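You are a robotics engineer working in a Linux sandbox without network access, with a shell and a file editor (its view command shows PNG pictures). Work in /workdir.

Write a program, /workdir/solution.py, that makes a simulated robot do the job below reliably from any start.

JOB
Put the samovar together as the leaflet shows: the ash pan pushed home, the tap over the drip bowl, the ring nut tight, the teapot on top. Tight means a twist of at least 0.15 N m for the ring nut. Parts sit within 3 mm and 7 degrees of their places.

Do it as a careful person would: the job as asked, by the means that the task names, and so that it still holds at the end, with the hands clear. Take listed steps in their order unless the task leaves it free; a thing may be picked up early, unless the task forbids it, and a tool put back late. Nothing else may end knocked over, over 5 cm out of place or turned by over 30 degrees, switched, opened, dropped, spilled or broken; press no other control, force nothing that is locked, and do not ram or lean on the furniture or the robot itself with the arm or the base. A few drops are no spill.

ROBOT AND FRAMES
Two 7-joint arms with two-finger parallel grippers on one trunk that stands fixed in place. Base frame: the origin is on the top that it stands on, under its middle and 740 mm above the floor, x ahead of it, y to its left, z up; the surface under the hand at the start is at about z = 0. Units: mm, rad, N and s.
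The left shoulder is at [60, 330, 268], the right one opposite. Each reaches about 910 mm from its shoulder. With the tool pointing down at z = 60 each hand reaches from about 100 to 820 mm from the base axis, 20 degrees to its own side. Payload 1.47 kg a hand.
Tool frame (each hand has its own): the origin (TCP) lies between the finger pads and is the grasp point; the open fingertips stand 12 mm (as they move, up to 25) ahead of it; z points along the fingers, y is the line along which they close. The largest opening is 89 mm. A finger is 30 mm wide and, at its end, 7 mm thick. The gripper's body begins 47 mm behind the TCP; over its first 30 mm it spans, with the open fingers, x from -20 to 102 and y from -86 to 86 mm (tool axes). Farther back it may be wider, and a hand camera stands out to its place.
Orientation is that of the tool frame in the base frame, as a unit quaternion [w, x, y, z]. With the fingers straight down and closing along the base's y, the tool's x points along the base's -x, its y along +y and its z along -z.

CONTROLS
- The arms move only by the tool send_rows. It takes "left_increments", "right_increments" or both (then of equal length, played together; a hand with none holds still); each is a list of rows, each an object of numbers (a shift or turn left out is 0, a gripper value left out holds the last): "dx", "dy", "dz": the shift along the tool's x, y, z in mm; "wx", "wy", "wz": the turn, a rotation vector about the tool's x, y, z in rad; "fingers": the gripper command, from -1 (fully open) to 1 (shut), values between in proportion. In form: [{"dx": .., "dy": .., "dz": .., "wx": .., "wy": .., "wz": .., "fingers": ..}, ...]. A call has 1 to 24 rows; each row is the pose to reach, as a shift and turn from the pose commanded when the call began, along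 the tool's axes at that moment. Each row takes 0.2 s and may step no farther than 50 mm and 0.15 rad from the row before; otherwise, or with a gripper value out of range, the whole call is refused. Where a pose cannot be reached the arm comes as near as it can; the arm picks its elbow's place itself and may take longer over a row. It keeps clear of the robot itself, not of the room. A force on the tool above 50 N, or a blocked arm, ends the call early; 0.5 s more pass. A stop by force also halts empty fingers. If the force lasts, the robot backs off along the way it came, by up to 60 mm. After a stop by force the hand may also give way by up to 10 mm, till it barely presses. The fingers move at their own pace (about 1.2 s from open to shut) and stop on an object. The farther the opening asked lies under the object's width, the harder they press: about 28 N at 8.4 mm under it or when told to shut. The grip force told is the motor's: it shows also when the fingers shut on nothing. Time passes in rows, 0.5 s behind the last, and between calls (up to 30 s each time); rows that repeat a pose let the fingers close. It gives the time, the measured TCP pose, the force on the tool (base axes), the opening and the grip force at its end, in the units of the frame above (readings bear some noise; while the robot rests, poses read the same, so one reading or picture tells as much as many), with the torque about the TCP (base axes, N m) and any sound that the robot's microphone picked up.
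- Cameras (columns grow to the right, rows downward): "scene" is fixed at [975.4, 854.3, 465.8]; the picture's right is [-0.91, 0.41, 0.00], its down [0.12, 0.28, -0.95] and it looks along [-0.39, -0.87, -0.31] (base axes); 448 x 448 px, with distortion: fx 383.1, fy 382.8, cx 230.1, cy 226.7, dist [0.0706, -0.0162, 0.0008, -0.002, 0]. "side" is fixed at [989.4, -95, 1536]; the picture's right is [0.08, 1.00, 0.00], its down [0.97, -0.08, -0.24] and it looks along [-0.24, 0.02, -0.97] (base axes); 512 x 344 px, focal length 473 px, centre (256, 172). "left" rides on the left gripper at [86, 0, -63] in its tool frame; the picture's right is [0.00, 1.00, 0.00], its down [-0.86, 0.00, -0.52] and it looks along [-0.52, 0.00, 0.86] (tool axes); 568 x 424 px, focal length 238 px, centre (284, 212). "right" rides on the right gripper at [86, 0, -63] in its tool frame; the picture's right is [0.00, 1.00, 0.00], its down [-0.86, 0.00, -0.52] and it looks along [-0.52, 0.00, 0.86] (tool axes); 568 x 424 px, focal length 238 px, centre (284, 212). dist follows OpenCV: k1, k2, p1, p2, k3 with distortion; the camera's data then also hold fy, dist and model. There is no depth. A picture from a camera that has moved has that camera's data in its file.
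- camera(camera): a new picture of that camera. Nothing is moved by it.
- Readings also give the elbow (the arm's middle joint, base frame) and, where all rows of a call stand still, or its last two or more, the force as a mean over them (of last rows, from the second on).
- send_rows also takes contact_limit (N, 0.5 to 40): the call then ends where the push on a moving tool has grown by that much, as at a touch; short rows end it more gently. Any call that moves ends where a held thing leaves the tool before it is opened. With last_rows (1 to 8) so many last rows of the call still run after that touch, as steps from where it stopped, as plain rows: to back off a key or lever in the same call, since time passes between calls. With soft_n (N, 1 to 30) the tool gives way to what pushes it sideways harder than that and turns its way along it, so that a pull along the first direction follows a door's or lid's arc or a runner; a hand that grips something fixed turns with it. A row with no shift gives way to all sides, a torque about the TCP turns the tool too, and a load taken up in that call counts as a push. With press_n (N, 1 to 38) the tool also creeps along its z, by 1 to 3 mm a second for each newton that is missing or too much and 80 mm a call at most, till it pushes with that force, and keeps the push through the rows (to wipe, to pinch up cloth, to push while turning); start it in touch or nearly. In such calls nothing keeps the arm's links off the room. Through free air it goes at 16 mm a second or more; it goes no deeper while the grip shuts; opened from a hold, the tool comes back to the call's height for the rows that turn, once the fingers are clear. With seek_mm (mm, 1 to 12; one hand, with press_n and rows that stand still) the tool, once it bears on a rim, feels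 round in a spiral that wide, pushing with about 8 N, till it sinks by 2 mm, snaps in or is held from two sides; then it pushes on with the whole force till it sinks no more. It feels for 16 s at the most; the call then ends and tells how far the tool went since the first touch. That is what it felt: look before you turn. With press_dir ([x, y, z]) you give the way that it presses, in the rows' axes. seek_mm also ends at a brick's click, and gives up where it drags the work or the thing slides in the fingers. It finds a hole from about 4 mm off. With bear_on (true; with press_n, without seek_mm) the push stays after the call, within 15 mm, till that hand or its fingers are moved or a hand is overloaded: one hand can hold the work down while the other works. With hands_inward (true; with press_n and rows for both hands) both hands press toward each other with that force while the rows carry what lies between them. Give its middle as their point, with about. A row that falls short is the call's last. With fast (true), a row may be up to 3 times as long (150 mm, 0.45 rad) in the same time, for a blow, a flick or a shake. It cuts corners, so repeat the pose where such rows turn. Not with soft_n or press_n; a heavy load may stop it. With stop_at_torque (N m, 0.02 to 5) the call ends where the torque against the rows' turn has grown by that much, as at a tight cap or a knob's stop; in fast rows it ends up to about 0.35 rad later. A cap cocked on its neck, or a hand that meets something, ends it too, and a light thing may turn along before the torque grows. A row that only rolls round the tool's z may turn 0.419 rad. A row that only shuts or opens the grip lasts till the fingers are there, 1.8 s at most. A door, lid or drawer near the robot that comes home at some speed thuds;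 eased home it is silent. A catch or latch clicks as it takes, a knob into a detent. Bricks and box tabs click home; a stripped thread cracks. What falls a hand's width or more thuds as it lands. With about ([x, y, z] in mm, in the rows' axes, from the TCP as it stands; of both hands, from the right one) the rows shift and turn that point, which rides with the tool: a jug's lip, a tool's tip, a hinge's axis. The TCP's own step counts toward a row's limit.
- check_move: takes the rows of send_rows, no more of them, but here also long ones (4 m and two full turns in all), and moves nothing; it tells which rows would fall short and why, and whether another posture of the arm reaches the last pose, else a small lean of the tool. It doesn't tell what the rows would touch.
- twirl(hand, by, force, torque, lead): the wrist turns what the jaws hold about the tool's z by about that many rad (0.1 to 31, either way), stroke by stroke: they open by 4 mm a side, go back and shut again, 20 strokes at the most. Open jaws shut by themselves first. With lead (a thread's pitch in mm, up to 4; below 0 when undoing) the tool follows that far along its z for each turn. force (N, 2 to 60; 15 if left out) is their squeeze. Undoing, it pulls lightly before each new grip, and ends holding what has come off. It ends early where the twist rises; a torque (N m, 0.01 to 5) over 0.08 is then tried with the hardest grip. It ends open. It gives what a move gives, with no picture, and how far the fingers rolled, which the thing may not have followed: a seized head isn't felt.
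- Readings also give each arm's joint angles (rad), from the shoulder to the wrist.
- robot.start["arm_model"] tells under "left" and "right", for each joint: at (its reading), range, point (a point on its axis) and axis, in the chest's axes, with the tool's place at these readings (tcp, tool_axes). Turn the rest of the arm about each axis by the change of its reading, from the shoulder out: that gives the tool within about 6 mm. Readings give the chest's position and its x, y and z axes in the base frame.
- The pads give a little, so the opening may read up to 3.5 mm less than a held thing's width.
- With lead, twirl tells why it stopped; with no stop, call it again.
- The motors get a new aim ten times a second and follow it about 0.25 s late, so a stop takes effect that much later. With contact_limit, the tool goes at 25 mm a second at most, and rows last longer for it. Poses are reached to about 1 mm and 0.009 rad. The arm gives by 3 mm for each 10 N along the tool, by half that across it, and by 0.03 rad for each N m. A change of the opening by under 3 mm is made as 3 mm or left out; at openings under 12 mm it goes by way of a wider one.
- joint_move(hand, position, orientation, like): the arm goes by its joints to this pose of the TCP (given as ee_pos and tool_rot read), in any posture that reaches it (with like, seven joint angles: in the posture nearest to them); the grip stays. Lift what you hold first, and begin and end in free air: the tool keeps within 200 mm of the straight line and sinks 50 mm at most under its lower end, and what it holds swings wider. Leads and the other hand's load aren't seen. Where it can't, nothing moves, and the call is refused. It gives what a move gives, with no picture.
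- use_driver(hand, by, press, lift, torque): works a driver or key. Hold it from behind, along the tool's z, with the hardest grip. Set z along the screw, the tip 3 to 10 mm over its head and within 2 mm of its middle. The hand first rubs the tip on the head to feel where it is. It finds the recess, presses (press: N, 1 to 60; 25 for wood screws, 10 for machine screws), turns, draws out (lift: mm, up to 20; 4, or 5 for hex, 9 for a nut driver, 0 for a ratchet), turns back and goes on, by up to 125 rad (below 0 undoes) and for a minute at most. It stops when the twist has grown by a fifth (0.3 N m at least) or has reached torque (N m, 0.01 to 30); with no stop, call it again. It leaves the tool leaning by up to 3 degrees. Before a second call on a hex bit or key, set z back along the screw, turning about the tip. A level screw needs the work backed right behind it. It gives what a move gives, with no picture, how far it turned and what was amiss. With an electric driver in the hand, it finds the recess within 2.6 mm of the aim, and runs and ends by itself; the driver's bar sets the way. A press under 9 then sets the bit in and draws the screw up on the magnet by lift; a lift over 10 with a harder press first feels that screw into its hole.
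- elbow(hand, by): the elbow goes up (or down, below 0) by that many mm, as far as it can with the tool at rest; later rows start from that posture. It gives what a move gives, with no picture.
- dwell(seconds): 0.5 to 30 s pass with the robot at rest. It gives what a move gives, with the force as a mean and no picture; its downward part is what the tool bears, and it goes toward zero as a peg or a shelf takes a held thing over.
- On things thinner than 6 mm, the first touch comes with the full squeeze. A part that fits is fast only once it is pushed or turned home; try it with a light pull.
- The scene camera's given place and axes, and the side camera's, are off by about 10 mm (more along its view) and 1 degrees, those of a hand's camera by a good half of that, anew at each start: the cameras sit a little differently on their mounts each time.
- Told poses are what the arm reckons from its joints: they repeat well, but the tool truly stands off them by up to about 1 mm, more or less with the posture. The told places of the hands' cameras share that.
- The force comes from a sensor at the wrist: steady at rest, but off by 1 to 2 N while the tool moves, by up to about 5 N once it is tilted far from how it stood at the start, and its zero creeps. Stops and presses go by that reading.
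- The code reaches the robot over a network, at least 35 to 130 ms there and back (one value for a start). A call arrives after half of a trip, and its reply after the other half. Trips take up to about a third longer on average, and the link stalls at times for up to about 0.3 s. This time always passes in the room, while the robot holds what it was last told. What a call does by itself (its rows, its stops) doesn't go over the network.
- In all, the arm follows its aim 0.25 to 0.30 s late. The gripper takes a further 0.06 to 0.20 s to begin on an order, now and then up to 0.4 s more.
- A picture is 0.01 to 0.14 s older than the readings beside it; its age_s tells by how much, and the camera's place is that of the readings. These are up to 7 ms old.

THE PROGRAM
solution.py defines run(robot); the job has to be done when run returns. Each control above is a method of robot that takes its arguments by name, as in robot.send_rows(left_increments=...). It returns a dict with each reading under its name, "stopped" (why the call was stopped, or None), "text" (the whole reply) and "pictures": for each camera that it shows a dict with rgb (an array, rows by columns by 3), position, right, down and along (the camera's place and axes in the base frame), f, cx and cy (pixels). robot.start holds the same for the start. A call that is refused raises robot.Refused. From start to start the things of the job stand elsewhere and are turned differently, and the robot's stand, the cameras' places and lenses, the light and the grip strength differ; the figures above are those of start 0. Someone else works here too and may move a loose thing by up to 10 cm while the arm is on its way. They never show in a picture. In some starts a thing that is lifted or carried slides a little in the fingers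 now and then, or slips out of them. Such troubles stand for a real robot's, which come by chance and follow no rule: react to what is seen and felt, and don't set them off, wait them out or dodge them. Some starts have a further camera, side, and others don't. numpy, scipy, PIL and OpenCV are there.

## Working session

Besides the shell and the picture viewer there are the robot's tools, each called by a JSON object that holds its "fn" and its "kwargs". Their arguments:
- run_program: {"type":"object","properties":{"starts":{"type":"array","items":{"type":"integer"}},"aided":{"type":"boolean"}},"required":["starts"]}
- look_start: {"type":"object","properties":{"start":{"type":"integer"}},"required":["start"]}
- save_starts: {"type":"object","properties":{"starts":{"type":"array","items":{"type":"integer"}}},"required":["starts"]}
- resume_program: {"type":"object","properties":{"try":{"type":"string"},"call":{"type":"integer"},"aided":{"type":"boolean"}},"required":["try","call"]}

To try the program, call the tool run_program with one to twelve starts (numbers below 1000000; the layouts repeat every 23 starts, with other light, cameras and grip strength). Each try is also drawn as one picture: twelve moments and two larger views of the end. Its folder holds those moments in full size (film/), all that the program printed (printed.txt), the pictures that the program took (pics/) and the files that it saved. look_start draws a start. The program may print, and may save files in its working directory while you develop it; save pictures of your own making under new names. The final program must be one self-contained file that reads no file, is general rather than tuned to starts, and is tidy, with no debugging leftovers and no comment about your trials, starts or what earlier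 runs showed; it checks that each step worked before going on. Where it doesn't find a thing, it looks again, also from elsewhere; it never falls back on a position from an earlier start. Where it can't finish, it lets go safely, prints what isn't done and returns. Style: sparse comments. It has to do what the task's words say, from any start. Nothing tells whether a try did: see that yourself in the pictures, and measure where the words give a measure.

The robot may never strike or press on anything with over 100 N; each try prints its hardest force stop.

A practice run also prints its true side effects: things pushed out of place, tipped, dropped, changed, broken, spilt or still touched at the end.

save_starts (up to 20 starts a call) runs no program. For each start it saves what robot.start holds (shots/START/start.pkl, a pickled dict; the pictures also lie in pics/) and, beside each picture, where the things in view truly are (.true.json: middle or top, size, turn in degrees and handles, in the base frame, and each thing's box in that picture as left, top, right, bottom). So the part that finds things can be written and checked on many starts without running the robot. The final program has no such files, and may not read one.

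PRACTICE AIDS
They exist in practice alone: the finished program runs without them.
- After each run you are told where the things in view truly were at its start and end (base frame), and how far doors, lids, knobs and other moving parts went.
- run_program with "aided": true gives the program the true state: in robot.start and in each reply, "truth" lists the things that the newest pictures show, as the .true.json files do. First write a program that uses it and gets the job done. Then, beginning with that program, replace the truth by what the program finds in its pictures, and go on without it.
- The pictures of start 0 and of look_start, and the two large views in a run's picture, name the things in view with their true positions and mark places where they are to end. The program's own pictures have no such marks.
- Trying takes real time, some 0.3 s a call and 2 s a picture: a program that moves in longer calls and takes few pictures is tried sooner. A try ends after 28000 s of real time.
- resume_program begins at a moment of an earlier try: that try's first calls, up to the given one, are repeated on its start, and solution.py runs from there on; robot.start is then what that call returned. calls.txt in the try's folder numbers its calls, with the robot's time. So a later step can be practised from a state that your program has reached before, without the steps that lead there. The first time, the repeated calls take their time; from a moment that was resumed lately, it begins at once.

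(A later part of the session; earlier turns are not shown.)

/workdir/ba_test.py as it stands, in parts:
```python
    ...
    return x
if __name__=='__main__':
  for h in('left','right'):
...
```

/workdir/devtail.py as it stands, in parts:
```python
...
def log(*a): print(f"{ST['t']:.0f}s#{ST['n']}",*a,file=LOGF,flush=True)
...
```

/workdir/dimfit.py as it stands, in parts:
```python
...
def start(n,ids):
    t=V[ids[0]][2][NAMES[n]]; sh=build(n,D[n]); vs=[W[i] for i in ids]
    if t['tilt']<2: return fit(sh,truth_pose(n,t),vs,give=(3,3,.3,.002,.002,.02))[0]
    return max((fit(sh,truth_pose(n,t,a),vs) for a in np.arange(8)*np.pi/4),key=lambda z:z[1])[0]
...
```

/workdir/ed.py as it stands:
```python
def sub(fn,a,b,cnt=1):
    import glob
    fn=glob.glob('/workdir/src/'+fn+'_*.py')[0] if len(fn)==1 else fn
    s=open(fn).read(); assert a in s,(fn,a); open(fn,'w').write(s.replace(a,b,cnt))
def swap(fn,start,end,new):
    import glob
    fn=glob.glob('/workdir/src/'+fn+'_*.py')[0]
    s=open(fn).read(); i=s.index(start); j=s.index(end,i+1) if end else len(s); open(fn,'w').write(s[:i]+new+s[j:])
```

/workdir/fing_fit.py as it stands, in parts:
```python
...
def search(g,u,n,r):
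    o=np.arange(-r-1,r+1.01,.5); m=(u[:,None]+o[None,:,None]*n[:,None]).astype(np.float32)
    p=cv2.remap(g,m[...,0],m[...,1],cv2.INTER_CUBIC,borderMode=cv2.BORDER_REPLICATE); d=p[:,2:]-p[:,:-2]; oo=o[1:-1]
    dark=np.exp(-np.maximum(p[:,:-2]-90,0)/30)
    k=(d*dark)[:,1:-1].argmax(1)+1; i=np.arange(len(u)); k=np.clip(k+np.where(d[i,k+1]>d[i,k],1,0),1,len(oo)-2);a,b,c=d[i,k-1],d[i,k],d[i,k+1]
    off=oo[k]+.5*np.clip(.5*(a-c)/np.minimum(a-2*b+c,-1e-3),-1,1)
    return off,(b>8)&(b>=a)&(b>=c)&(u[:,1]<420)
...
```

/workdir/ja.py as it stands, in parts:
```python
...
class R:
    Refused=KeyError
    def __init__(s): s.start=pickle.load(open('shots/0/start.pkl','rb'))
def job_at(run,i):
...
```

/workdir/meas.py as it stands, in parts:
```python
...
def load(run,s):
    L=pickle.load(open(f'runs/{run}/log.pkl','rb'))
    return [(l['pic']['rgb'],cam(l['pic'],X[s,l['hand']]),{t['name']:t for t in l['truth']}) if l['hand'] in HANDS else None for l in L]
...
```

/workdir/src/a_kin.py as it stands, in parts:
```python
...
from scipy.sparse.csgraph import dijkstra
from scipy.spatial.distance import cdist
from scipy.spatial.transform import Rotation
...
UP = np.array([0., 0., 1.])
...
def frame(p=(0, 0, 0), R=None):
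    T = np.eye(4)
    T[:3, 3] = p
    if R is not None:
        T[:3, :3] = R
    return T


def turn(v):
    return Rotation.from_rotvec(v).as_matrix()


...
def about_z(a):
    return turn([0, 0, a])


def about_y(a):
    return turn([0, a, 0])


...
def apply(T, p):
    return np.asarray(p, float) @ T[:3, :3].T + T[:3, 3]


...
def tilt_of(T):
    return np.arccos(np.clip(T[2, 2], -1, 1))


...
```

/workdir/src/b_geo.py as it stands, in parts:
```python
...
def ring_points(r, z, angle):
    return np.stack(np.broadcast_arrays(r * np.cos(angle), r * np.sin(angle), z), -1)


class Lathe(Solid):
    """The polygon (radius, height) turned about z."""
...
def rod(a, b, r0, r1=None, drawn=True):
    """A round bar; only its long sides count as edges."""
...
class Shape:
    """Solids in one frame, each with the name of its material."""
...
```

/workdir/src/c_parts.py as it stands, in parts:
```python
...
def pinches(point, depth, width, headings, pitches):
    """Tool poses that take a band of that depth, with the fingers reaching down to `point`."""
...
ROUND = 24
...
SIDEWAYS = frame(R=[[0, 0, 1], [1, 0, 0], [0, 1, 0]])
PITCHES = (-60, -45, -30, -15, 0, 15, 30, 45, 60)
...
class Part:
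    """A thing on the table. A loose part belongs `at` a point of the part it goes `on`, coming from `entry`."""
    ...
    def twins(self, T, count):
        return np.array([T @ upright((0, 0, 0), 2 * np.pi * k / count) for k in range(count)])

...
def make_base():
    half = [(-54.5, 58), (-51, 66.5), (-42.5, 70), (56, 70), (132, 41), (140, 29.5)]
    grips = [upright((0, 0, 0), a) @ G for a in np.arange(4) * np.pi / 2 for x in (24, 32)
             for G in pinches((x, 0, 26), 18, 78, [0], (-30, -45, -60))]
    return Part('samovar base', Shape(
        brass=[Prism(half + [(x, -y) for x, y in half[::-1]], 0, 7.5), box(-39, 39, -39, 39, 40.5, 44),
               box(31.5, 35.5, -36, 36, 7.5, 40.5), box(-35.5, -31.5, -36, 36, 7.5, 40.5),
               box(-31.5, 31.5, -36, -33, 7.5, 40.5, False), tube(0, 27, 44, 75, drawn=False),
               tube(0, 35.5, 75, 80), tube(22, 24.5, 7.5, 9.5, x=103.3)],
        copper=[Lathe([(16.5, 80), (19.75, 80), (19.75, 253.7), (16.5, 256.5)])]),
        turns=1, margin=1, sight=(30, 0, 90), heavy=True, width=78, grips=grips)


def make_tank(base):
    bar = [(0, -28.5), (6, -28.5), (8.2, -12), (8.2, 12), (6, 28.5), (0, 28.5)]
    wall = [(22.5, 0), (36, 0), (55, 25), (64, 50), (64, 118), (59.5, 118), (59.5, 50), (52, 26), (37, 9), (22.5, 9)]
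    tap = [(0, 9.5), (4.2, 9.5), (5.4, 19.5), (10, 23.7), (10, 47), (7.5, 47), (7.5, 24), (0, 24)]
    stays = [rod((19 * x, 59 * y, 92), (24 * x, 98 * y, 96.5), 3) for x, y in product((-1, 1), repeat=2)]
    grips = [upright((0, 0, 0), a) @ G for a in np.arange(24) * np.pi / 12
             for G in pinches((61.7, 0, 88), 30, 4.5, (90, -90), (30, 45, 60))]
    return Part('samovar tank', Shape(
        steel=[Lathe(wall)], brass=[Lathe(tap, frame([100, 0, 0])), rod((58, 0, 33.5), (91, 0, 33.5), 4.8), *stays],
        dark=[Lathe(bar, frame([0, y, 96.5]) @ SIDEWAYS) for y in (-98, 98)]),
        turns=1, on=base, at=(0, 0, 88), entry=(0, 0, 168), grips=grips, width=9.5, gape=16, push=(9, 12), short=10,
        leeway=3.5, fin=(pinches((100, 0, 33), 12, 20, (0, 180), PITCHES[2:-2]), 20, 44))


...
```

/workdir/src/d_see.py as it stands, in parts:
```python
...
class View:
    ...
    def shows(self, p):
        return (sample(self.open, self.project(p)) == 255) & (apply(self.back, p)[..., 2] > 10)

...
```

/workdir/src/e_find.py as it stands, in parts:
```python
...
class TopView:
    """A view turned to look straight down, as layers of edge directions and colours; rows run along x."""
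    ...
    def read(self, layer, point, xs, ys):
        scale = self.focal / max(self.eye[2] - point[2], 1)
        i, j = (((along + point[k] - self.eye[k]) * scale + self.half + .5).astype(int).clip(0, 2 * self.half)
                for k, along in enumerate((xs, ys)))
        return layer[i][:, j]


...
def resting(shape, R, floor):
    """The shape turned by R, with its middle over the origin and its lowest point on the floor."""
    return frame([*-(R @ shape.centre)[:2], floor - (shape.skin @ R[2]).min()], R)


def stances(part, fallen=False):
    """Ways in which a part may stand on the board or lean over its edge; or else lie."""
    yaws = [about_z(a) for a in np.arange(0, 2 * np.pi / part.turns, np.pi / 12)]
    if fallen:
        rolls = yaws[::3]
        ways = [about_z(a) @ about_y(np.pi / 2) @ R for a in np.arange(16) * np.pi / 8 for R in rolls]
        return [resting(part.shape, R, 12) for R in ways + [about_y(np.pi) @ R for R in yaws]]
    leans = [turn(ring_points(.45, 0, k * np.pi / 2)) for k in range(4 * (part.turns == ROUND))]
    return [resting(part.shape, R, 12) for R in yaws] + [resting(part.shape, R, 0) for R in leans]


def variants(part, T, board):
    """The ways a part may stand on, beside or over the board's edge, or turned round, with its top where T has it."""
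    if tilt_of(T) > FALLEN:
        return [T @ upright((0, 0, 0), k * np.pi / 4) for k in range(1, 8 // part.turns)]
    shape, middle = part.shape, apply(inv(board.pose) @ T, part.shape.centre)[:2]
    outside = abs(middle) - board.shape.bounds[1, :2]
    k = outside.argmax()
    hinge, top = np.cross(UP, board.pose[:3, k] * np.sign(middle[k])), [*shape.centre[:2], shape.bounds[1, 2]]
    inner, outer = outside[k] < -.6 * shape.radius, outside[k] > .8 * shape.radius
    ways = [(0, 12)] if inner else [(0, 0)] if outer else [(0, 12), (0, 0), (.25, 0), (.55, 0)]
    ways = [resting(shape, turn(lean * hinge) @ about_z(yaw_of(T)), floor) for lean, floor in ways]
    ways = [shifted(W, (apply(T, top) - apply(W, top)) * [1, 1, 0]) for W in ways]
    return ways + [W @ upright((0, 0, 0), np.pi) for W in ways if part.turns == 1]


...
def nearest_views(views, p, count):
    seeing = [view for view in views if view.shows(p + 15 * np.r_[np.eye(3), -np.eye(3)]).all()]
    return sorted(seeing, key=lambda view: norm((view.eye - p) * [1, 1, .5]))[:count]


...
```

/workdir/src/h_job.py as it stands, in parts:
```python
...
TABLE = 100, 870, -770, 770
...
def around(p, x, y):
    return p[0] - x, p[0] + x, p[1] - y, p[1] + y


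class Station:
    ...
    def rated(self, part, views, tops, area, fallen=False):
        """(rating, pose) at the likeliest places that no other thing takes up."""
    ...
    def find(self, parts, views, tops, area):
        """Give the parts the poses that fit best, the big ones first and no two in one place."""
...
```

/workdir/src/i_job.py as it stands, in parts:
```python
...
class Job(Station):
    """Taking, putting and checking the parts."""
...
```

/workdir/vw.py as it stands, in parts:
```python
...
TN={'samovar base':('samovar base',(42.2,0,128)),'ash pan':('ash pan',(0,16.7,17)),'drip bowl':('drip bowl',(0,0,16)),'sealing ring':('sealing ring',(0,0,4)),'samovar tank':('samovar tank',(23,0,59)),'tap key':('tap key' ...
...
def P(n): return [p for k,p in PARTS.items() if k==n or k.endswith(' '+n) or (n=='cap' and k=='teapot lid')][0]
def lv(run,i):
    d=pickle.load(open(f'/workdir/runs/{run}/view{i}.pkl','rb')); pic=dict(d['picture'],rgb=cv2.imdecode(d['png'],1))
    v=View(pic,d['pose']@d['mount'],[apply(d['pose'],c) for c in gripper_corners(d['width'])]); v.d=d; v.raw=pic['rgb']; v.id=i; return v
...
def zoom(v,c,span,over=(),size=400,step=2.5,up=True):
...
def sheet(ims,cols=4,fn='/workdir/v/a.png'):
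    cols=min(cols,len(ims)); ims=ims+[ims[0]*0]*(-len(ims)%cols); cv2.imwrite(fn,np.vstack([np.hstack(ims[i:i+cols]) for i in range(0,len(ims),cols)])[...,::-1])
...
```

View /workdir/runs/022_start6021/film.png

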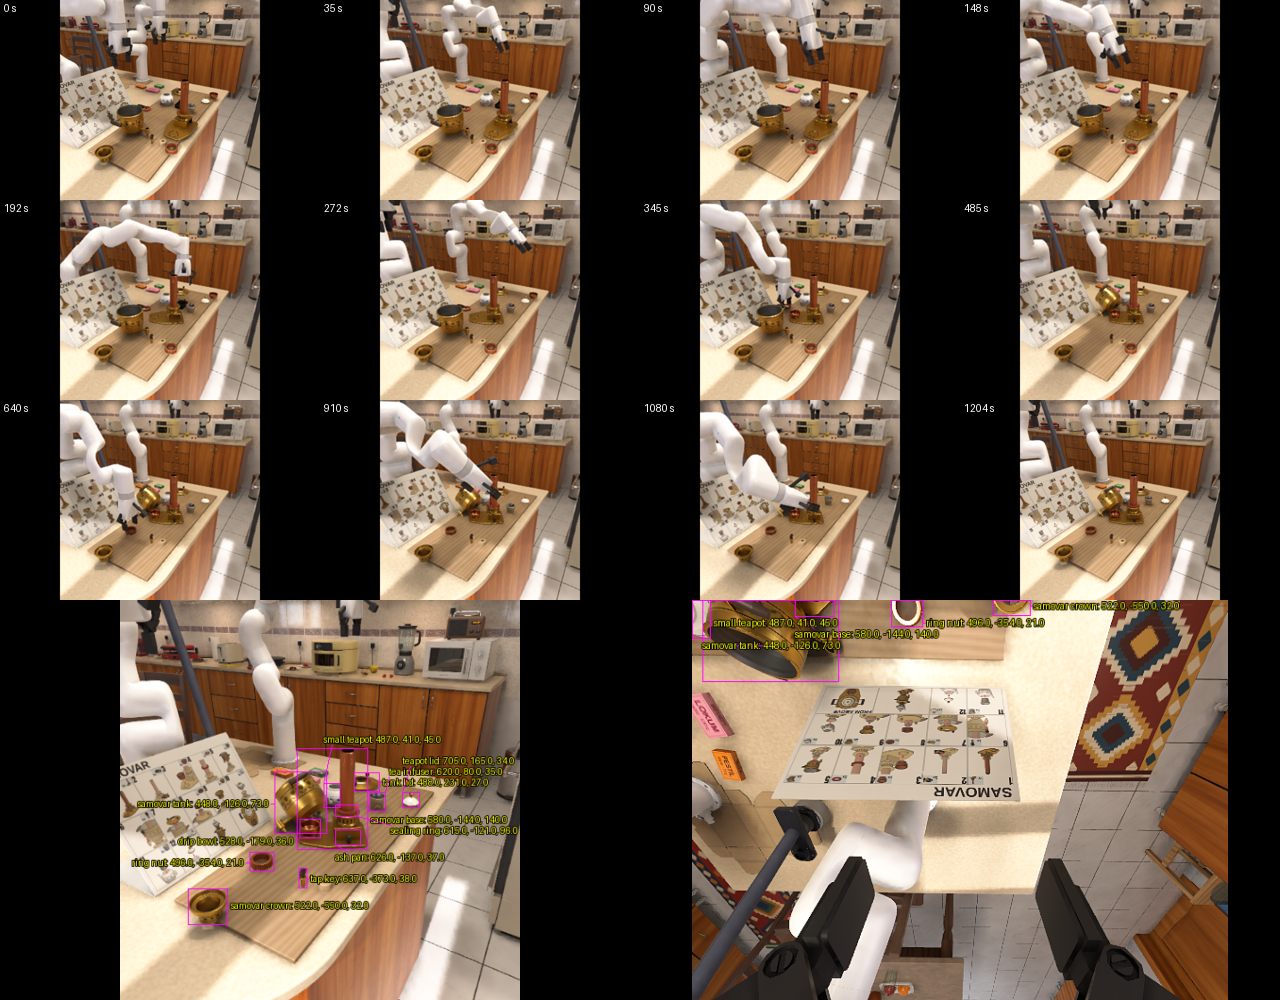

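```bash
cd /workdir; cat > slips.py <<'E'
import glob,re
n=0
for f in sorted(glob.glob('runs/0[12]*/log.txt')):
    L=open(f).read().split('\n'); n+=1
    for i,l in enumerate(L):
        if 'the held thing left' in l and not any('FORCED DROP' in x for x in L[max(0,i-6):i]):
            z=re.search(r'at \[(.*?)\]',l).group(1).split()
            part=[re.sub(r'.*grasp (.*) (left|right).*',r'\1',x) for x in L[:i] if ' grasp ' in x][-1]
            nxt=[x for x in L[i:] if re.search(r'(find|found|settle|MEASURED) '+part,x) and 'NONE' not in x][:1]
            t=re.search(r'tilt [\d.]+/(\d+)',nxt[0]).group(1) if nxt and '/' in nxt[0] else '?'
            print(f.split('/')[1],l.split()[0],part,'z',z[2],'joint' if ' joint ' in l else 'rows','-> tilt',t, 'MEAS' if nxt and 'MEAS' in nxt[0] else '')
print(n)
E
python3 slips.py
```

```text
010_start2073 1093s#278 ring nut z 98.2 rows -> tilt 0 
010_start2077 754s#194 drip bowl z 112.9 rows -> tilt 0 
010_start2077 1274s#476 teapot z 122.4 rows -> tilt 0 
010_start2088 146s#49 samovar base z 297. joint -> tilt 0 
010_start2088 1129s#394 ring nut z 101. rows -> tilt 0 
010_start2090 943s#227 tank lid z 75.9 rows -> tilt 0 
010_start2092 1122s#312 teapot z 121. rows -> tilt 0 
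015_start3013 450s#257 ring nut z 99.5 rows -> tilt 17 
015_start3013 633s#321 crown z 113.6 rows -> tilt 0 
015_start3017 416s#227 tap key z 209.7 joint -> tilt ? 
016_start4010 836s#447 infuser z 376.4 rows -> tilt 80 MEAS
016_start4017 834s#424 infuser z 134. rows -> tilt 0 
016_start4020 97s#47 samovar base z 319.8 rows -> tilt 0 
016_start4020 142s#68 samovar base z 318.3 rows -> tilt 0 
016_start4020 189s#91 samovar base z 317.4 rows -> tilt 0 
016_start4020 235s#112 samovar base z 316.9 rows -> tilt 0 
016_start4020 279s#133 samovar base z 320.9 rows -> tilt 0 
016_start4020 325s#154 samovar base z 315.9 rows -> tilt 0 
016_start4020 372s#177 samovar base z 315.7 rows -> tilt 0 
016_start4020 422s#198 samovar base z 316.2 rows -> tilt ? 
016_start4021 782s#394 tank lid z 192.7 joint -> tilt 180 
020_start5018 649s#320 crown z 114.2 rows -> tilt 28 
020_start5025 178s#85 drip bowl z 115.1 rows -> tilt 0 
020_start5025 452s#247 tank lid z 109. rows -> tilt 0 
020_start5035 178s#91 drip bowl z 264.2 joint -> tilt 0 
021_start6011 224s#114 drip bowl z 240.9 joint -> tilt 0 
021_start6021 894s#431 infuser z 463.8 joint -> tilt 180 
022_start6021 477s#231 samovar tank z 435.5 joint -> tilt 65 
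022_start6021 1052s#469 infuser z 104. joint -> tilt 0 
022_start7016 685s#359 crown z 336.8 joint -> tilt 0 
57
```

```bash
cd /workdir; cat src/b_geo.py; cat vw.py; cat offl.py | head -60
```

```text
# ---------------------------------------------------------------- solids

class Solid:
    """A counter-clockwise polygon, swept into a body by a subclass and set at `place` in its part."""

    def __init__(self, polygon, place=None, drawn=True):
        self.a = np.array(polygon, float)
        if np.sum(self.a[:, 0] * np.roll(self.a[:, 1], -1) - self.a[:, 1] * np.roll(self.a[:, 0], -1)) < 0:
            self.a = self.a[::-1]
        self.d = np.roll(self.a, -1, 0) - self.a
        self.length = norm(self.d, axis=1)
        self.normal = unit(self.d[:, ::-1] * [1, -1])
        self.before = np.roll(self.normal, 1, 0)
        self.sharp = (self.normal * self.before).sum(1) < .8
        self.place = np.eye(4) if place is None else place
        self.back = inv(self.place)
        self.drawn = drawn

    def flat_distance(self, p, sides=slice(None)):
        w = p[:, None] - self.a
        t = np.clip((w * self.d).sum(2) / self.length ** 2, 0, 1)
        gap = norm(w - t[..., None] * self.d, axis=2)[:, sides].min(1)
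        crosses = (w[..., 1] >= 0) != (w[..., 1] >= self.d[:, 1])
        left = (self.d[:, 0] * w[..., 1] - self.d[:, 1] * w[..., 0]) * self.d[:, 1] > 0
        return np.where((crosses & left).sum(1) % 2, -gap, gap)


def spread(length, step):
    n = max(1, int(round(length / step)))
    return (np.arange(n) + .5) / n


def within(p, bounds, reach):
    return np.maximum(bounds[0] - p, p - bounds[1]).max(-1) < reach


def ring_points(r, z, angle):
    return np.stack(np.broadcast_arrays(r * np.cos(angle), r * np.sin(angle), z), -1)


class Lathe(Solid):
    """The polygon (radius, height) turned about z."""

    def __init__(self, polygon, place=None, drawn=True):
        super().__init__(polygon, place, drawn)
        r, top = self.a.max(0)
        self.bounds = np.array([[-r, -r, self.a[:, 1].min()], [r, r, top]])

    def distance(self, p):
        off_axis = (self.a[:, 0] > 0) | (self.d[:, 0] != 0)
        return self.flat_distance(np.c_[np.hypot(p[:, 0], p[:, 1]) + 1e-6, p[:, 2]], off_axis)

    def hits(self, p, ray):
        dz = np.where(abs(self.d[:, 1]) < 1e-3, 1e-3, self.d[:, 1])
        k = self.d[:, 0] / dz
        r, dr = self.a[:, 0] + k * (p[:, 2:] - self.a[:, 1]), k * ray[:, 2:]
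        a = (ray[:, :2] ** 2).sum(1)[:, None] - dr ** 2 + 1e-9
        b = (p[:, :2] * ray[:, :2]).sum(1)[:, None] - r * dr
        root = b * b - a * ((p[:, :2] ** 2).sum(1)[:, None] - r * r)
        hit = False
        for sign in (-1, 1):
            t = (-b + sign * np.sqrt(abs(root))) / a
            along = (p[:, 2:] + t * ray[:, 2:] - self.a[:, 1]) / dz
            hit = hit | (root > 0) & (t > 0) & (t < 1) & (along >= 0) & (along <= 1)
        return hit.any(1)

    def outline(self, eye, step):
        """Points, tangents, outward normals and silhouette flags of the edges seen from the eye."""
        reach, toward = np.hypot(eye[0], eye[1]) + 1e-6, np.arctan2(eye[1], eye[0])
        for (r, z), d, n, m, sharp, size in zip(self.a, self.d, self.normal, self.before, self.sharp, self.length):
            if r > 0:
                angle = 2 * np.pi * spread(2 * np.pi * r, step)
                out = reach * np.cos(angle - toward) - r
                rim = (n[0] * out + n[1] * (eye[2] - z) > 0) != (m[0] * out + m[1] * (eye[2] - z) > 0)
                angle, rim = angle[rim | sharp], rim[rim | sharp]
                yield (ring_points(r, z, angle), ring_points(1, 0, angle + np.pi / 2),
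                       ring_points(*unit(n + m), angle), rim)
            if n[0] > .05 and size > step / 2 and abs(cos := (r - n[1] * (eye[2] - z) / n[0]) / reach) < 1:
                t = spread(size, step)
                for angle in toward + np.arccos(cos) * np.array([[-1], [1]]) * np.ones(len(t)):
                    yield (ring_points(r + t * d[0], z + t * d[1], angle), ring_points(*d / size, angle),
                           ring_points(*n, angle), t > 0)

    def surface(self, step):
        for (r, z), d, n, size in zip(self.a, self.d, self.normal, self.length):
            for t in spread(size, step) if r > 0 or d[0] else ():
                angle = 2 * np.pi * spread(2 * np.pi * (r + t * d[0]), step)
                yield ring_points(r + t * d[0], z + t * d[1], angle), ring_points(*n, angle)


class Prism(Solid):
    """The polygon (x, y) drawn up from z = low to z = high."""

    def __init__(self, polygon, low, high, place=None, drawn=True):
        super().__init__(polygon, place, drawn)
        self.low, self.high = low, high
        self.bounds = np.array([[*self.a.min(0), low], [*self.a.max(0), high]])

    def distance(self, p):
        d = np.c_[self.flat_distance(p[:, :2]), np.maximum(self.low - p[:, 2], p[:, 2] - self.high)]
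        return norm(np.maximum(d, 0), axis=1) + np.minimum(d.max(1), 0)

    def hits(self, p, ray):
        n = np.r_[np.c_[self.normal, 0 * self.length], [UP, -UP]]
        room = np.r_[(self.normal * self.a).sum(1), self.high, -self.low] - p @ n.T
        rate = ray @ n.T + 1e-9
        t = room / rate
        return np.where(rate < 0, t, 0).max(1) < np.minimum(np.where(rate > 0, t, 1).min(1), 1)

    def outline(self, eye, step):
        for a, d, n, m, sharp, size in zip(self.a, self.d, self.normal, self.before, self.sharp, self.length):
            faces = n @ (eye[:2] - a) > 0
            t = spread(size, step)[:, None]
            for z, up in ((self.low, -1), (self.high, 1)) if size > step / 2 else ():
                yield (np.c_[a + t * d, z + 0 * t], np.r_[d / size, 0] + 0 * t, np.r_[n, up] * .7 + 0 * t,
                       np.full(len(t), faces != (up * (eye[2] - z) > 0)))
            rim = faces != (m @ (eye[:2] - a) > 0)
            if (sharp or rim) and self.high - self.low > step / 2:
                t = spread(self.high - self.low, step)[:, None]
                yield (np.c_[a + 0 * t, self.low + t * (self.high - self.low)], UP + 0 * t,
                       np.r_[unit(n + m), 0] + 0 * t, np.full(len(t), rim))

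    def surface(self, step):
        for a, d, n, size in zip(self.a, self.d, self.normal, self.length):
            t = spread(size, step)[:, None]
            for z in self.low + (self.high - self.low) * spread(self.high - self.low, step):
                yield np.c_[a + t * d, z + 0 * t], np.r_[n, 0] + 0 * t
        low, span = self.a.min(0), np.ptp(self.a, axis=0)
        grid = np.stack(np.meshgrid(spread(span[0], step), spread(span[1], step)), -1).reshape(-1, 2) * span + low
        grid = grid[self.flat_distance(grid) < 0]
        for z, up in ((self.low, -UP), (self.high, UP)):
            yield np.c_[grid, np.full(len(grid), z)], np.tile(up, (len(grid), 1))


def box(x0, x1, y0, y1, z0, z1, drawn=True):
    return Prism([(x0, y0), (x1, y0), (x1, y1), (x0, y1)], z0, z1, drawn=drawn)


def tube(inner, outer, low, high, x=0, y=0, drawn=True):
    return Lathe([(inner, low), (outer, low), (outer, high), (inner, high)], frame([x, y, 0]), drawn)


def rod(a, b, r0, r1=None, drawn=True):
    """A round bar; only its long sides count as edges."""
    d = np.subtract(b, a, dtype=float)
    place = frame(a, Rotation.align_vectors([d], [UP])[0].as_matrix())
    bar = Lathe([(0, 0), (r0, 0), (r1 or r0, norm(d)), (0, norm(d))], place, drawn)
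    bar.sharp[:] = False
    return bar


class Shape:
    """Solids in one frame, each with the name of its material."""

    def __init__(self, step=5, **by_material):
        self.solids = [s for group in by_material.values() for s in group]
        skin = [(apply(s.place, p), n @ s.place[:3, :3].T, np.full(len(p), name))
                for name, group in by_material.items() for s in group for p, n in s.surface(step)]
        self.skin, self.facing, self.material = map(np.concatenate, zip(*skin))
        self.bounds = np.array([self.skin.min(0) - 3, self.skin.max(0) + 3])
        self.centre = self.bounds.mean(0)
        self.radius = norm(self.skin - self.centre, axis=1).max() + 3

    def distance(self, p, reach):
        """The signed distance of each point, or its reach where it lies farther off."""
        found = np.array(reach, float)
        for s in self.solids:
            q = apply(s.back, p)
            near = within(q, s.bounds, found.clip(0))
            if near.any():
                found[near] = np.minimum(found[near], s.distance(q[near]))
        return found

    def hides(self, p, eye):
        hidden = np.zeros(len(p), bool)
        ray = eye - p
        t = np.clip(((self.centre - p) * ray).sum(1) / (ray * ray).sum(1), 0, 1)
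        near = norm(p + t[:, None] * ray - self.centre, axis=1) < self.radius
        for s in self.solids if near.any() else ():
            q = apply(s.back, p[near])
            hidden[near] |= s.hits(q, apply(s.back, eye) - q)
        return hidden

    def outline(self, eye, step):
        """The edge points that the shape itself doesn't hide, with tangents and weights."""
        found = [(apply(s.place, p), t @ s.place[:3, :3].T, n @ s.place[:3, :3].T, rim)
                 for s in self.solids if s.drawn for p, t, n, rim in s.outline(apply(s.back, eye), step)]
        p, t, n, rim = map(np.concatenate, zip(*found))
        seen = ~self.hides(p + .4 * n, eye)
        return p[seen], t[seen], np.where(rim[seen], 1, .6)
import glob,pickle,sys,json,os,time
for f in sorted(glob.glob('/workdir/src/[a-z]_*.py')): exec(compile(open(f).read(),f,'exec'))
np.set_printoptions(precision=1,suppress=True,linewidth=170)
TN={'samovar base':('samovar base',(42.2,0,128)),'ash pan':('ash pan',(0,16.7,17)),'drip bowl':('drip bowl',(0,0,16)),'sealing ring':('sealing ring',(0,0,4)),'samovar tank':('samovar tank',(23,0,59)),'tap key':('tap key',(0,0,26)),'tank lid':('tank lid',(0,0,15)),'ring nut':('ring nut',(0,0,9)),'crown':('samovar crown',(0,0,20)),'teapot':('small teapot',(0,0,33)),'infuser':('tea infuser',(0,0,23)),'teapot lid':('teapot lid',(0,0,21.5)),'leaflet':('samovar leaflet',(0,0,132.5))}
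def tpose(name,t,board=None):
    c=np.array(t['centre'],float); d=0
    if board is not None and t['tilt']>2:
        l=apply(inv(board),c); d=(0 if l[0]>0 else np.pi) if abs(l[0])-165>abs(l[1])-430 else np.sign(l[1])*np.pi/2
    R=turn(rad(t['tilt'])*np.array([-np.sin(d),np.cos(d),0]))@about_z(rad(t['yaw']-90))
    return frame(c-R@TN[name][1],R)
_b,_p=make_parts(); PARTS={p.name:p for p in [_b,*_p,*make_fixtures()]}
def P(n): return [p for k,p in PARTS.items() if k==n or k.endswith(' '+n) or (n=='cap' and k=='teapot lid')][0]
def lv(run,i):
    d=pickle.load(open(f'/workdir/runs/{run}/view{i}.pkl','rb')); pic=dict(d['picture'],rgb=cv2.imdecode(d['png'],1))
    v=View(pic,d['pose']@d['mount'],[apply(d['pose'],c) for c in gripper_corners(d['width'])]); v.d=d; v.raw=pic['rgb']; v.id=i; return v
def tp(v,n): p=P(n); return tpose(p.name,v.d['truth'][TN[p.name][0]])
def zoom(v,c,span,over=(),size=400,step=2.5,up=True):
    u=v.project(np.array(c,float)); k=size/(span*v.focal/apply(v.back,c)[2])
    d=v.project(np.array(c,float)+UP)-u; a=-np.pi/2-np.arctan2(d[1],d[0]) if up and norm(d)*norm(v.eye-c)/v.focal>.3 else 0
    A=k*np.array([[np.cos(a),-np.sin(a)],[np.sin(a),np.cos(a)]]); M=np.c_[A,size/2-A@u]
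    im=cv2.warpAffine((255*(v.raw/255)**.7).astype(np.uint8),M,(size,size),flags=cv2.INTER_CUBIC)
    for sh,T in over:
        p,t,w=sh.outline(apply(inv(T),v.eye),step)
        for q,b in zip(v.project(apply(T,p))@A.T+M[:,2],w): cv2.circle(im,(int(q[0]+.5),int(q[1]+.5)),1,(0,255,0) if b==1 else (0,255,255),-1)
    cv2.putText(im,str(getattr(v,'id','')),(3,14),0,.5,(255,0,255)); return im
def sheet(ims,cols=4,fn='/workdir/v/a.png'):
    cols=min(cols,len(ims)); ims=ims+[ims[0]*0]*(-len(ims)%cols); cv2.imwrite(fn,np.vstack([np.hstack(ims[i:i+cols]) for i in range(0,len(ims),cols)])[...,::-1])
SURVEYS=['008_start1016','008_start1027','008_start1030']+[os.path.basename(r) for r in sorted(glob.glob('/workdir/runs/009*'))]
def survey(run):
    views=[lv(run,i) for i in range(14 if run<'010' else 16)]; T={}
    for v in views: T.update(v.d['truth'] or {})
    for t in T.values(): t.setdefault('tilt',0)
    d=T['turkish delight box']['centre']; board=frame([d[0]+294,d[1]-285,0])
    poses={n:tpose(n,T[k[0]],board) for n,k in TN.items() if k[0] in T}; poses['board']=board
    return views,poses,T
def closeups(name,runs=None,maxd=260,loose=True):
    """(run,i,dist,elev) of logged views that show the part near"""
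    out=[]; p=P(name)
    for r in runs or sorted(glob.glob('/workdir/runs/008*')):
        r=os.path.basename(r)
        for i in range(14,400):
            f=f'/workdir/runs/{r}/view{i}.pkl'
            if not os.path.exists(f): break
            d=pickle.load(open(f,'rb')); t=(d['truth'] or {}).get(TN[p.name][0])
            if not t or t.get('tilt',0)>1 or (loose and t['centre'][2]>75): continue
            C=d['pose']@d['mount']; c=apply(inv(C),t['centre'])
            if norm(c)<maxd and abs(c[0])<.7*c[2] and -.6*c[2]<c[1]<.2*c[2] and d['load']!=p.name: out.append((r,i,round(norm(c)),round(np.degrees(np.arcsin(unit(C[:3,3]-t['centre'])[2])))))
    return out
for f in('a_kin','b_geo','c_parts','d_see','f_plan'): exec(open(f'src/{f}.py').read())
import pickle,json,glob,sys,time
np.set_printoptions(precision=2,suppress=True,linewidth=170)
TN={'samovar base':('samovar base',(42.2,0,128)),'ash pan':('ash pan',(0,16.7,17)),'drip bowl':('drip bowl',(0,0,16)),'sealing ring':('sealing ring',(0,0,4)),'samovar tank':('samovar tank',(23,0,59)),'tap key':('tap key',(0,0,26)),'tank lid':('tank lid',(0,0,15)),'ring nut':('ring nut',(0,0,9)),'crown':('samovar crown',(0,0,20)),'teapot':('small teapot',(0,0,33)),'infuser':('tea infuser',(0,0,23)),'teapot lid':('teapot lid',(0,0,21.5)),'leaflet':('samovar leaflet',(0,0,132.5))}
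def truths(s):
    T={}
    for f in sorted(glob.glob(f'shots/{s}/pics/*.true.json')):
        for t in json.load(open(f))['things']: T[t['name']]=t
    return T
def tpose(name,t,board=None):
    c=np.array(t['centre'],float); d=0
    if board is not None and t['tilt']>2:
        l=apply(inv(board),c); d=(0 if l[0]>0 else np.pi) if abs(l[0])-165>abs(l[1])-430 else np.sign(l[1])*np.pi/2
    R=turn(rad(t['tilt'])*np.array([-np.sin(d),np.cos(d),0]))@about_z(rad(t['yaw']-90))
    return frame(c-R@TN[name][1],R)
```

```bash
cd /workdir; export OMP_NUM_THREADS=1 OPENBLAS_NUM_THREADS=1; cat > t.py <<'E'
exec(open('vw.py').read())
run='022_start6021'
vs=[lv(run,i) for i in range(76,97)]
for v in vs: print(v.id,v.d['call'],v.d['hand'],v.eye,(v.d['truth'] or {}).get('samovar tank'))
c=np.array([448,-126,73.])
ims=[zoom(v,c,330,size=330) for v in vs if v.shows(c[None])[0]]
sheet(ims[:12],4)
E
python3 t.py | cut -c1-260
```

```text
76 238 right [366.1  38.1 349.1] {'name': 'samovar tank', 'centre': [437.0, -127.0, 72.0], 'size': [214.0, 177.0, 118.0], 'yaw': -63.0, 'tilt': 65, 'foot_top_z': [-77.0, 220.0]}
77 242 right [ 494.9 -203.7  397.4] {'name': 'samovar tank', 'centre': [437.0, -127.0, 72.0], 'size': [214.0, 177.0, 118.0], 'yaw': -63.0, 'tilt': 65, 'foot_top_z': [-77.0, 220.0]}
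78 244 right [ 566.2 -373.   292.1] {'name': 'samovar tank', 'centre': [437.0, -127.0, 72.0], 'size': [214.0, 177.0, 118.0], 'yaw': -63.0, 'tilt': 65, 'foot_top_z': [-77.0, 220.0]}
79 246 right [ 614.  -108.   459.2] {'name': 'samovar tank', 'centre': [437.0, -127.0, 72.0], 'size': [214.0, 177.0, 118.0], 'yaw': -63.0, 'tilt': 65, 'foot_top_z': [-77.0, 220.0]}
80 248 right [ 510.5 -289.6  403.1] {'name': 'samovar tank', 'centre': [437.0, -127.0, 72.0], 'size': [214.0, 177.0, 118.0], 'yaw': -63.0, 'tilt': 65, 'foot_top_z': [-77.0, 220.0]}
81 266 left [401.3 455.1 581.6] {'name': 'samovar tank', 'centre': [437.0, -127.0, 72.0], 'size': [214.0, 177.0, 118.0], 'yaw': -63.0, 'tilt': 65, 'foot_top_z': [-77.0, 220.0]}
82 266 left [335.5 294.5 571.7] {'name': 'samovar tank', 'centre': [437.0, -127.0, 72.0], 'size': [214.0, 177.0, 118.0], 'yaw': -63.0, 'tilt': 65, 'foot_top_z': [-77.0, 220.0]}
83 266 left [436.3 135.1 473. ] {'name': 'samovar tank', 'centre': [437.0, -127.0, 72.0], 'size': [214.0, 177.0, 118.0], 'yaw': -63.0, 'tilt': 65, 'foot_top_z': [-77.0, 220.0]}
84 266 left [434.4 421.7 503.5] {'name': 'samovar tank', 'centre': [437.0, -127.0, 72.0], 'size': [214.0, 177.0, 118.0], 'yaw': -63.0, 'tilt': 65, 'foot_top_z': [-77.0, 220.0]}
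85 266 left [597.3 483.5 422.1] {'name': 'samovar tank', 'centre': [437.0, -127.0, 72.0], 'size': [214.0, 177.0, 118.0], 'yaw': -63.0, 'tilt': 65, 'foot_top_z': [-77.0, 220.0]}
86 266 left [705.1 314.8 401.9] {'name': 'samovar tank', 'centre': [437.0, -127.0, 72.0], 'size': [214.0, 177.0, 118.0], 'yaw': -63.0, 'tilt': 65, 'foot_top_z': [-77.0, 220.0]}
87 266 left [705.6  86.  400.8] {'name': 'samovar tank', 'centre': [437.0, -127.0, 72.0], 'size': [214.0, 177.0, 118.0], 'yaw': -63.0, 'tilt': 65, 'foot_top_z': [-77.0, 220.0]}
88 266 left [545.8 254.8 422.7] {'name': 'samovar tank', 'centre': [437.0, -127.0, 72.0], 'size': [214.0, 177.0, 118.0], 'yaw': -63.0, 'tilt': 65, 'foot_top_z': [-77.0, 220.0]}
89 282 right [ 407.9 -463.   587.5] {'name': 'samovar tank', 'centre': [437.0, -127.0, 72.0], 'size': [214.0, 177.0, 118.0], 'yaw': -63.0, 'tilt': 65, 'foot_top_z': [-77.0, 220.0]}
90 282 right [ 339.1 -302.1  578.5] {'name': 'samovar tank', 'centre': [437.0, -127.0, 72.0], 'size': [214.0, 177.0, 118.0], 'yaw': -63.0, 'tilt': 65, 'foot_top_z': [-77.0, 220.0]}
91 282 right [ 433.  -128.4  480. ] {'name': 'samovar tank', 'centre': [437.0, -127.0, 72.0], 'size': [214.0, 177.0, 118.0], 'yaw': -63.0, 'tilt': 65, 'foot_top_z': [-77.0, 220.0]}
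92 282 right [ 436.4 -416.5  511.1] {'name': 'samovar tank', 'centre': [437.0, -127.0, 72.0], 'size': [214.0, 177.0, 118.0], 'yaw': -63.0, 'tilt': 65, 'foot_top_z': [-77.0, 220.0]}
93 282 right [ 604.4 -484.4  430. ] {'name': 'samovar tank', 'centre': [437.0, -127.0, 72.0], 'size': [214.0, 177.0, 118.0], 'yaw': -63.0, 'tilt': 65, 'foot_top_z': [-77.0, 220.0]}
94 282 right [ 709.6 -322.7  408.4] {'name': 'samovar tank', 'centre': [437.0, -127.0, 72.0], 'size': [214.0, 177.0, 118.0], 'yaw': -63.0, 'tilt': 65, 'foot_top_z': [-77.0, 220.0]}
95 282 right [709.2 -91.9 408.2] {'name': 'samovar tank', 'centre': [437.0, -127.0, 72.0], 'size': [214.0, 177.0, 118.0], 'yaw': -63.0, 'tilt': 65, 'foot_top_z': [-77.0, 220.0]}
96 282 right [ 546.6 -262.9  429.9] {'name': 'samovar tank', 'centre': [437.0, -127.0, 72.0], 'size': [214.0, 177.0, 118.0], 'yaw': -63.0, 'tilt': 65, 'foot_top_z': [-77.0, 220.0]}
```

View /workdir/v/a.png

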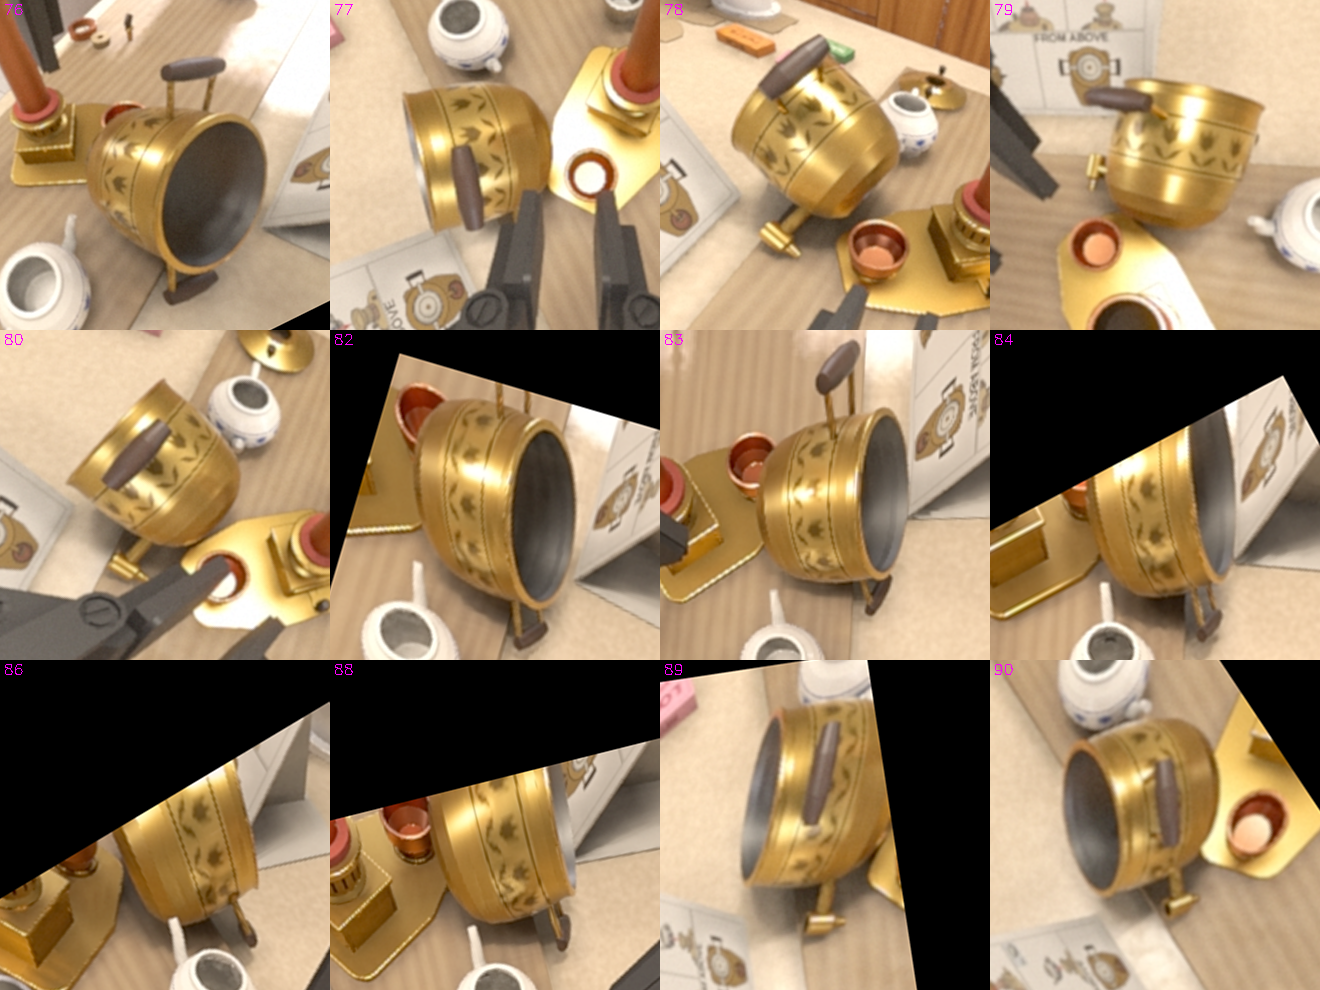

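```bash
cd /workdir; export OMP_NUM_THREADS=1 OPENBLAS_NUM_THREADS=1; head -20 src/a_kin.py; python3 - <<'E'
from ed import *
sub('a',"from scipy.spatial.distance import cdist","from scipy.spatial import ConvexHull\nfrom scipy.spatial.distance import cdist")
swap('e','def stances(','def variants(','''def rests(part):
    """The turns in which a part that has fallen over stays lying, the steadiest first."""
    hull, middle, found = ConvexHull(part.shape.skin).equations, part.shape.skin.mean(0), [-UP]
    height = -hull @ [*middle, 1]
    outside = ((middle + height[:, None] * hull[:, :3]) @ hull[:, :3].T + hull[:, 3]).max(1)
    for k in np.argsort(outside + height / 1000)[:(outside < part.shape.radius / 150).sum()]:
        if (part.twins(np.eye(4), part.turns)[:, :3, :3] @ hull[k, :3] @ np.transpose(found)).max() < .94:
            found.append(hull[k, :3])
    return [about_y(np.arccos(-down[2])) @ about_z(-np.arctan2(down[1], down[0])) for down in found[1:]]


def stances(part, fallen=False):
    """Ways in which a part may stand on the board or lean over its edge; or else lie."""
    if fallen:
        return [resting(part.shape, about_z(a) @ R, 12) for R in rests(part) for a in np.arange(20) * np.pi / 10]
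    yaws = [about_z(a) for a in np.arange(0, 2 * np.pi / part.turns, np.pi / 12)]
    leans = [turn(ring_points(.45, 0, k * np.pi / 2)) for k in range(4 * (part.turns == ROUND))]
    return [resting(part.shape, R, 12) for R in yaws] + [resting(part.shape, R, 0) for R in leans]


''')
E
cat > t.py <<'E'
exec(open('vw.py').read())
for p in _p:
    t=time.time(); R=rests(p); print(p.name,p.shape.skin.mean(0),[(round(np.degrees(tilt_of(frame(R=r)))),round(np.degrees(np.arctan2(-r[2,1],-r[2,0])))) for r in R],'%.1f'%(time.time()-t))
E
python3 t.py
```

```text
"""Assemble the samovar in the leaflet's order.

Parts are found by fitting their outlines to hand-camera pictures, grips and
paths are chosen with a model of the arms and the table, and each part is
lowered by feel and checked before the next one is taken.
"""
from contextlib import contextmanager, suppress
from functools import partial
from itertools import combinations, islice, product

import cv2
import numpy as np
from scipy.optimize import least_squares, linear_sum_assignment
from scipy.sparse.csgraph import dijkstra
from scipy.spatial.distance import cdist
from scipy.spatial.transform import Rotation

HANDS = ('left', 'right')
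UP = np.array([0., 0., 1.])
rad = np.radians
ash pan [-0.  14.7 13.4] [(172, -90), (90, -175), (90, -5), (90, 45), (90, 136), (90, -90)] 0.0
drip bowl [-0.  -0.  15.8] [(180, 180), (62, 0), (119, 180)] 0.1
sealing ring [-0. -0.  4.] [(180, 0), (90, 76)] 0.0
samovar tank [ 4.3 -0.  61.2] [(180, -180), (54, -66), (54, 66), (70, -146), (70, 146), (70, 169), (70, -169), (90, 158), (90, -158), (90, -180), (28, 61), (28, -61), (116, -28), (116, 28), (123, 4), (90, -40), (90, 40), (128, 149), (128, -149), (67, 0), (56, -124), (56, 124), (53, 99), (53, -99), (29, -107), (29, 107)] 0.0
tap key [-0.  -0.  27.9] [(100, 0), (93, -160), (93, 160), (85, -40), (85, 40)] 0.0
tank lid [-0.  -0.  10.9] [(171, 0), (107, 92)] 0.0
ring nut [-0.  0.  9.] [(180, 0), (90, -41)] 0.0
crown [-0.  -0.  24.1] [(180, 180), (69, 0)] 0.0
teapot [-0.   1.3 31.9] [(180, 0), (131, 32), (132, 148), (57, 138), (57, 37), (131, 176), (131, 0), (57, 165), (57, 9), (57, -166), (57, -15), (57, -138), (57, -45), (51, -111), (103, 33), (49, -74), (103, 146), (104, 170), (103, 7), (104, -164), (103, -20), (86, -31), (86, 19), (86, -6), (86, -141), (131, -157), (85, 158), (85, -177)] 0.0
infuser [-0.   0.  22.5] [(78, 0), (180, -180), (44, 0), (132, 0)] 0.1
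teapot lid [-0.   0.  12.2] [(126, 0)] 0.0
```

```bash
cd /workdir; export OMP_NUM_THREADS=1 OPENBLAS_NUM_THREADS=1; python3 - <<'E'
from ed import *
sub('c',"""    return Part('samovar tank', Shape(
        steel=[Lathe(wall)], brass=[Lathe(tap, frame([100, 0, 0])), rod((58, 0, 33.5), (91, 0, 33.5), 4.8), *stays],
        dark=[Lathe(bar, frame([0, y, 96.5]) @ SIDEWAYS) for y in (-98, 98)]),
        turns=1, on=base, at=(0, 0, 88), entry=(0, 0, 168), grips=grips, width=9.5, gape=16, push=(9, 12), short=10,
        leeway=3.5, fin=(pinches((100, 0, 33), 12, 20, (0, 180), PITCHES[2:-2]), 20, 44))
""","""    shape = Shape(steel=[Lathe(wall)], dark=[Lathe(bar, frame([0, y, 96.5]) @ SIDEWAYS) for y in (-98, 98)],
                  brass=[Lathe(tap, frame([100, 0, 0])), rod((58, 0, 33.5), (91, 0, 33.5), 4.8), *stays])
    shape.material[(shape.material == 'steel') & ((shape.skin * shape.facing)[:, :2].sum(1) > 0)] = 'brass'
    return Part('samovar tank', shape, turns=1, on=base, at=(0, 0, 88), entry=(0, 0, 168), grips=grips, width=9.5,
                gape=16, push=(9, 12), short=10, leeway=3.5,
                fin=(pinches((100, 0, 33), 12, 20, (0, 180), PITCHES[2:-2]), 20, 44))
""")
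sub('c',"for x in (24, 32)","for x in (31, 36)")
E
cat > fl.py <<'E'
"""fl.py run name first last : find a fallen part in logged views"""
exec(open('vw.py').read())
S=pickle.load(open('shots/0/start.pkl','rb'))
class R_: start=S
def jobat(v):
    job=Job(R_)
    for t in job.plan.things: t.pose=v.d['poses'][t.name]
    job.unseen.pose=None
    return job
def test(run,name,ids,area=None,show=True):
    vs=[lv(run,i) for i in ids]; job=jobat(vs[-1]); p=[q for q in job.parts if q.name==P(name).name][0]
    t=[v.d['truth'][TN[p.name][0]] for v in vs if TN[p.name][0] in v.d['truth']][-1]; c=np.array(t['centre'])
    tops=[TopView(v) for v in vs]; p.pose=None; t0=time.time()
    area=around(c+[40,-30,0],150,150) if area is None else area
    for fallen in (False,True):
        for r,T in job.rated(p,vs,tops,area,fallen): print('  ',fallen,'%.2f'%r,apply(T,TN[p.name][1])-c,'tilt %.0f/%d'%(np.degrees(tilt_of(T)),t['tilt']))
    print('%.0fs'%(time.time()-t0))
    job.find([p],vs,tops,area)
    print(run,name,'NONE' if p.pose is None else apply(p.pose,TN[p.name][1])-c)
    if show and p.pose is not None: sheet([zoom(v,c,2.8*p.shape.radius,[(p.shape,p.pose)],size=330) for v in nearest_views(vs,c,4)])
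    return job,p
if __name__=='__main__':
    a=sys.argv; test(a[1],a[2],range(int(a[3]),int(a[4])+1),TABLE if len(a)>5 else None)
E
python3 fl.py 022_start6021 tank 76 78;  python3 fl.py 022_start6021 tank 81 96 all
```

```text
   False 0.22 [-94.9  10.3  -1. ] tilt 0/65
   False 0.16 [ 57.8 119.    3.5] tilt 6/65
   False 0.16 [110.6 113.9  -7.6] tilt 10/65
   False 0.19 [-82.7 -51.7  -1. ] tilt 0/65
   False 0.19 [-101.5    6.9   -5.8] tilt 15/65
   True 0.63 [ 0.4  0.6 -2.7] tilt 65/65
   True 0.20 [-10.3  65.4  -7.1] tilt 177/65
   True 0.19 [ 85.9 109.5   0.8] tilt 56/65
   True 0.20 [-36.4  22.3  -5.4] tilt 175/65
   True 0.21 [  1.8 -19.8  -1. ] tilt 177/65
54s
022_start6021 tank [ 0.4  0.6 -2.7]
   False 0.20 [420.3 -42.5  -8.9] tilt 7/65
   False 0.27 [431.7 452.8   3.3] tilt 9/65
   False 0.21 [ 48.4 131.9   7.2] tilt 4/65
   False 0.19 [ 45.3 170.5   1.5] tilt 5/65
   False 0.20 [386.6  42.9 -13. ] tilt 0/65
   True 0.37 [ 2.3 -2.8 -1.6] tilt 54/65
   True 0.38 [ 4.5 -2.5 -1.4] tilt 52/65
   True 0.21 [366.5 415.1   2.9] tilt 32/65
   True 0.26 [ 369.7 -188.4  -13.4] tilt 47/65
   True 0.25 [-49.5 -45.6  -9.6] tilt 57/65
145s
022_start6021 tank NONE
```

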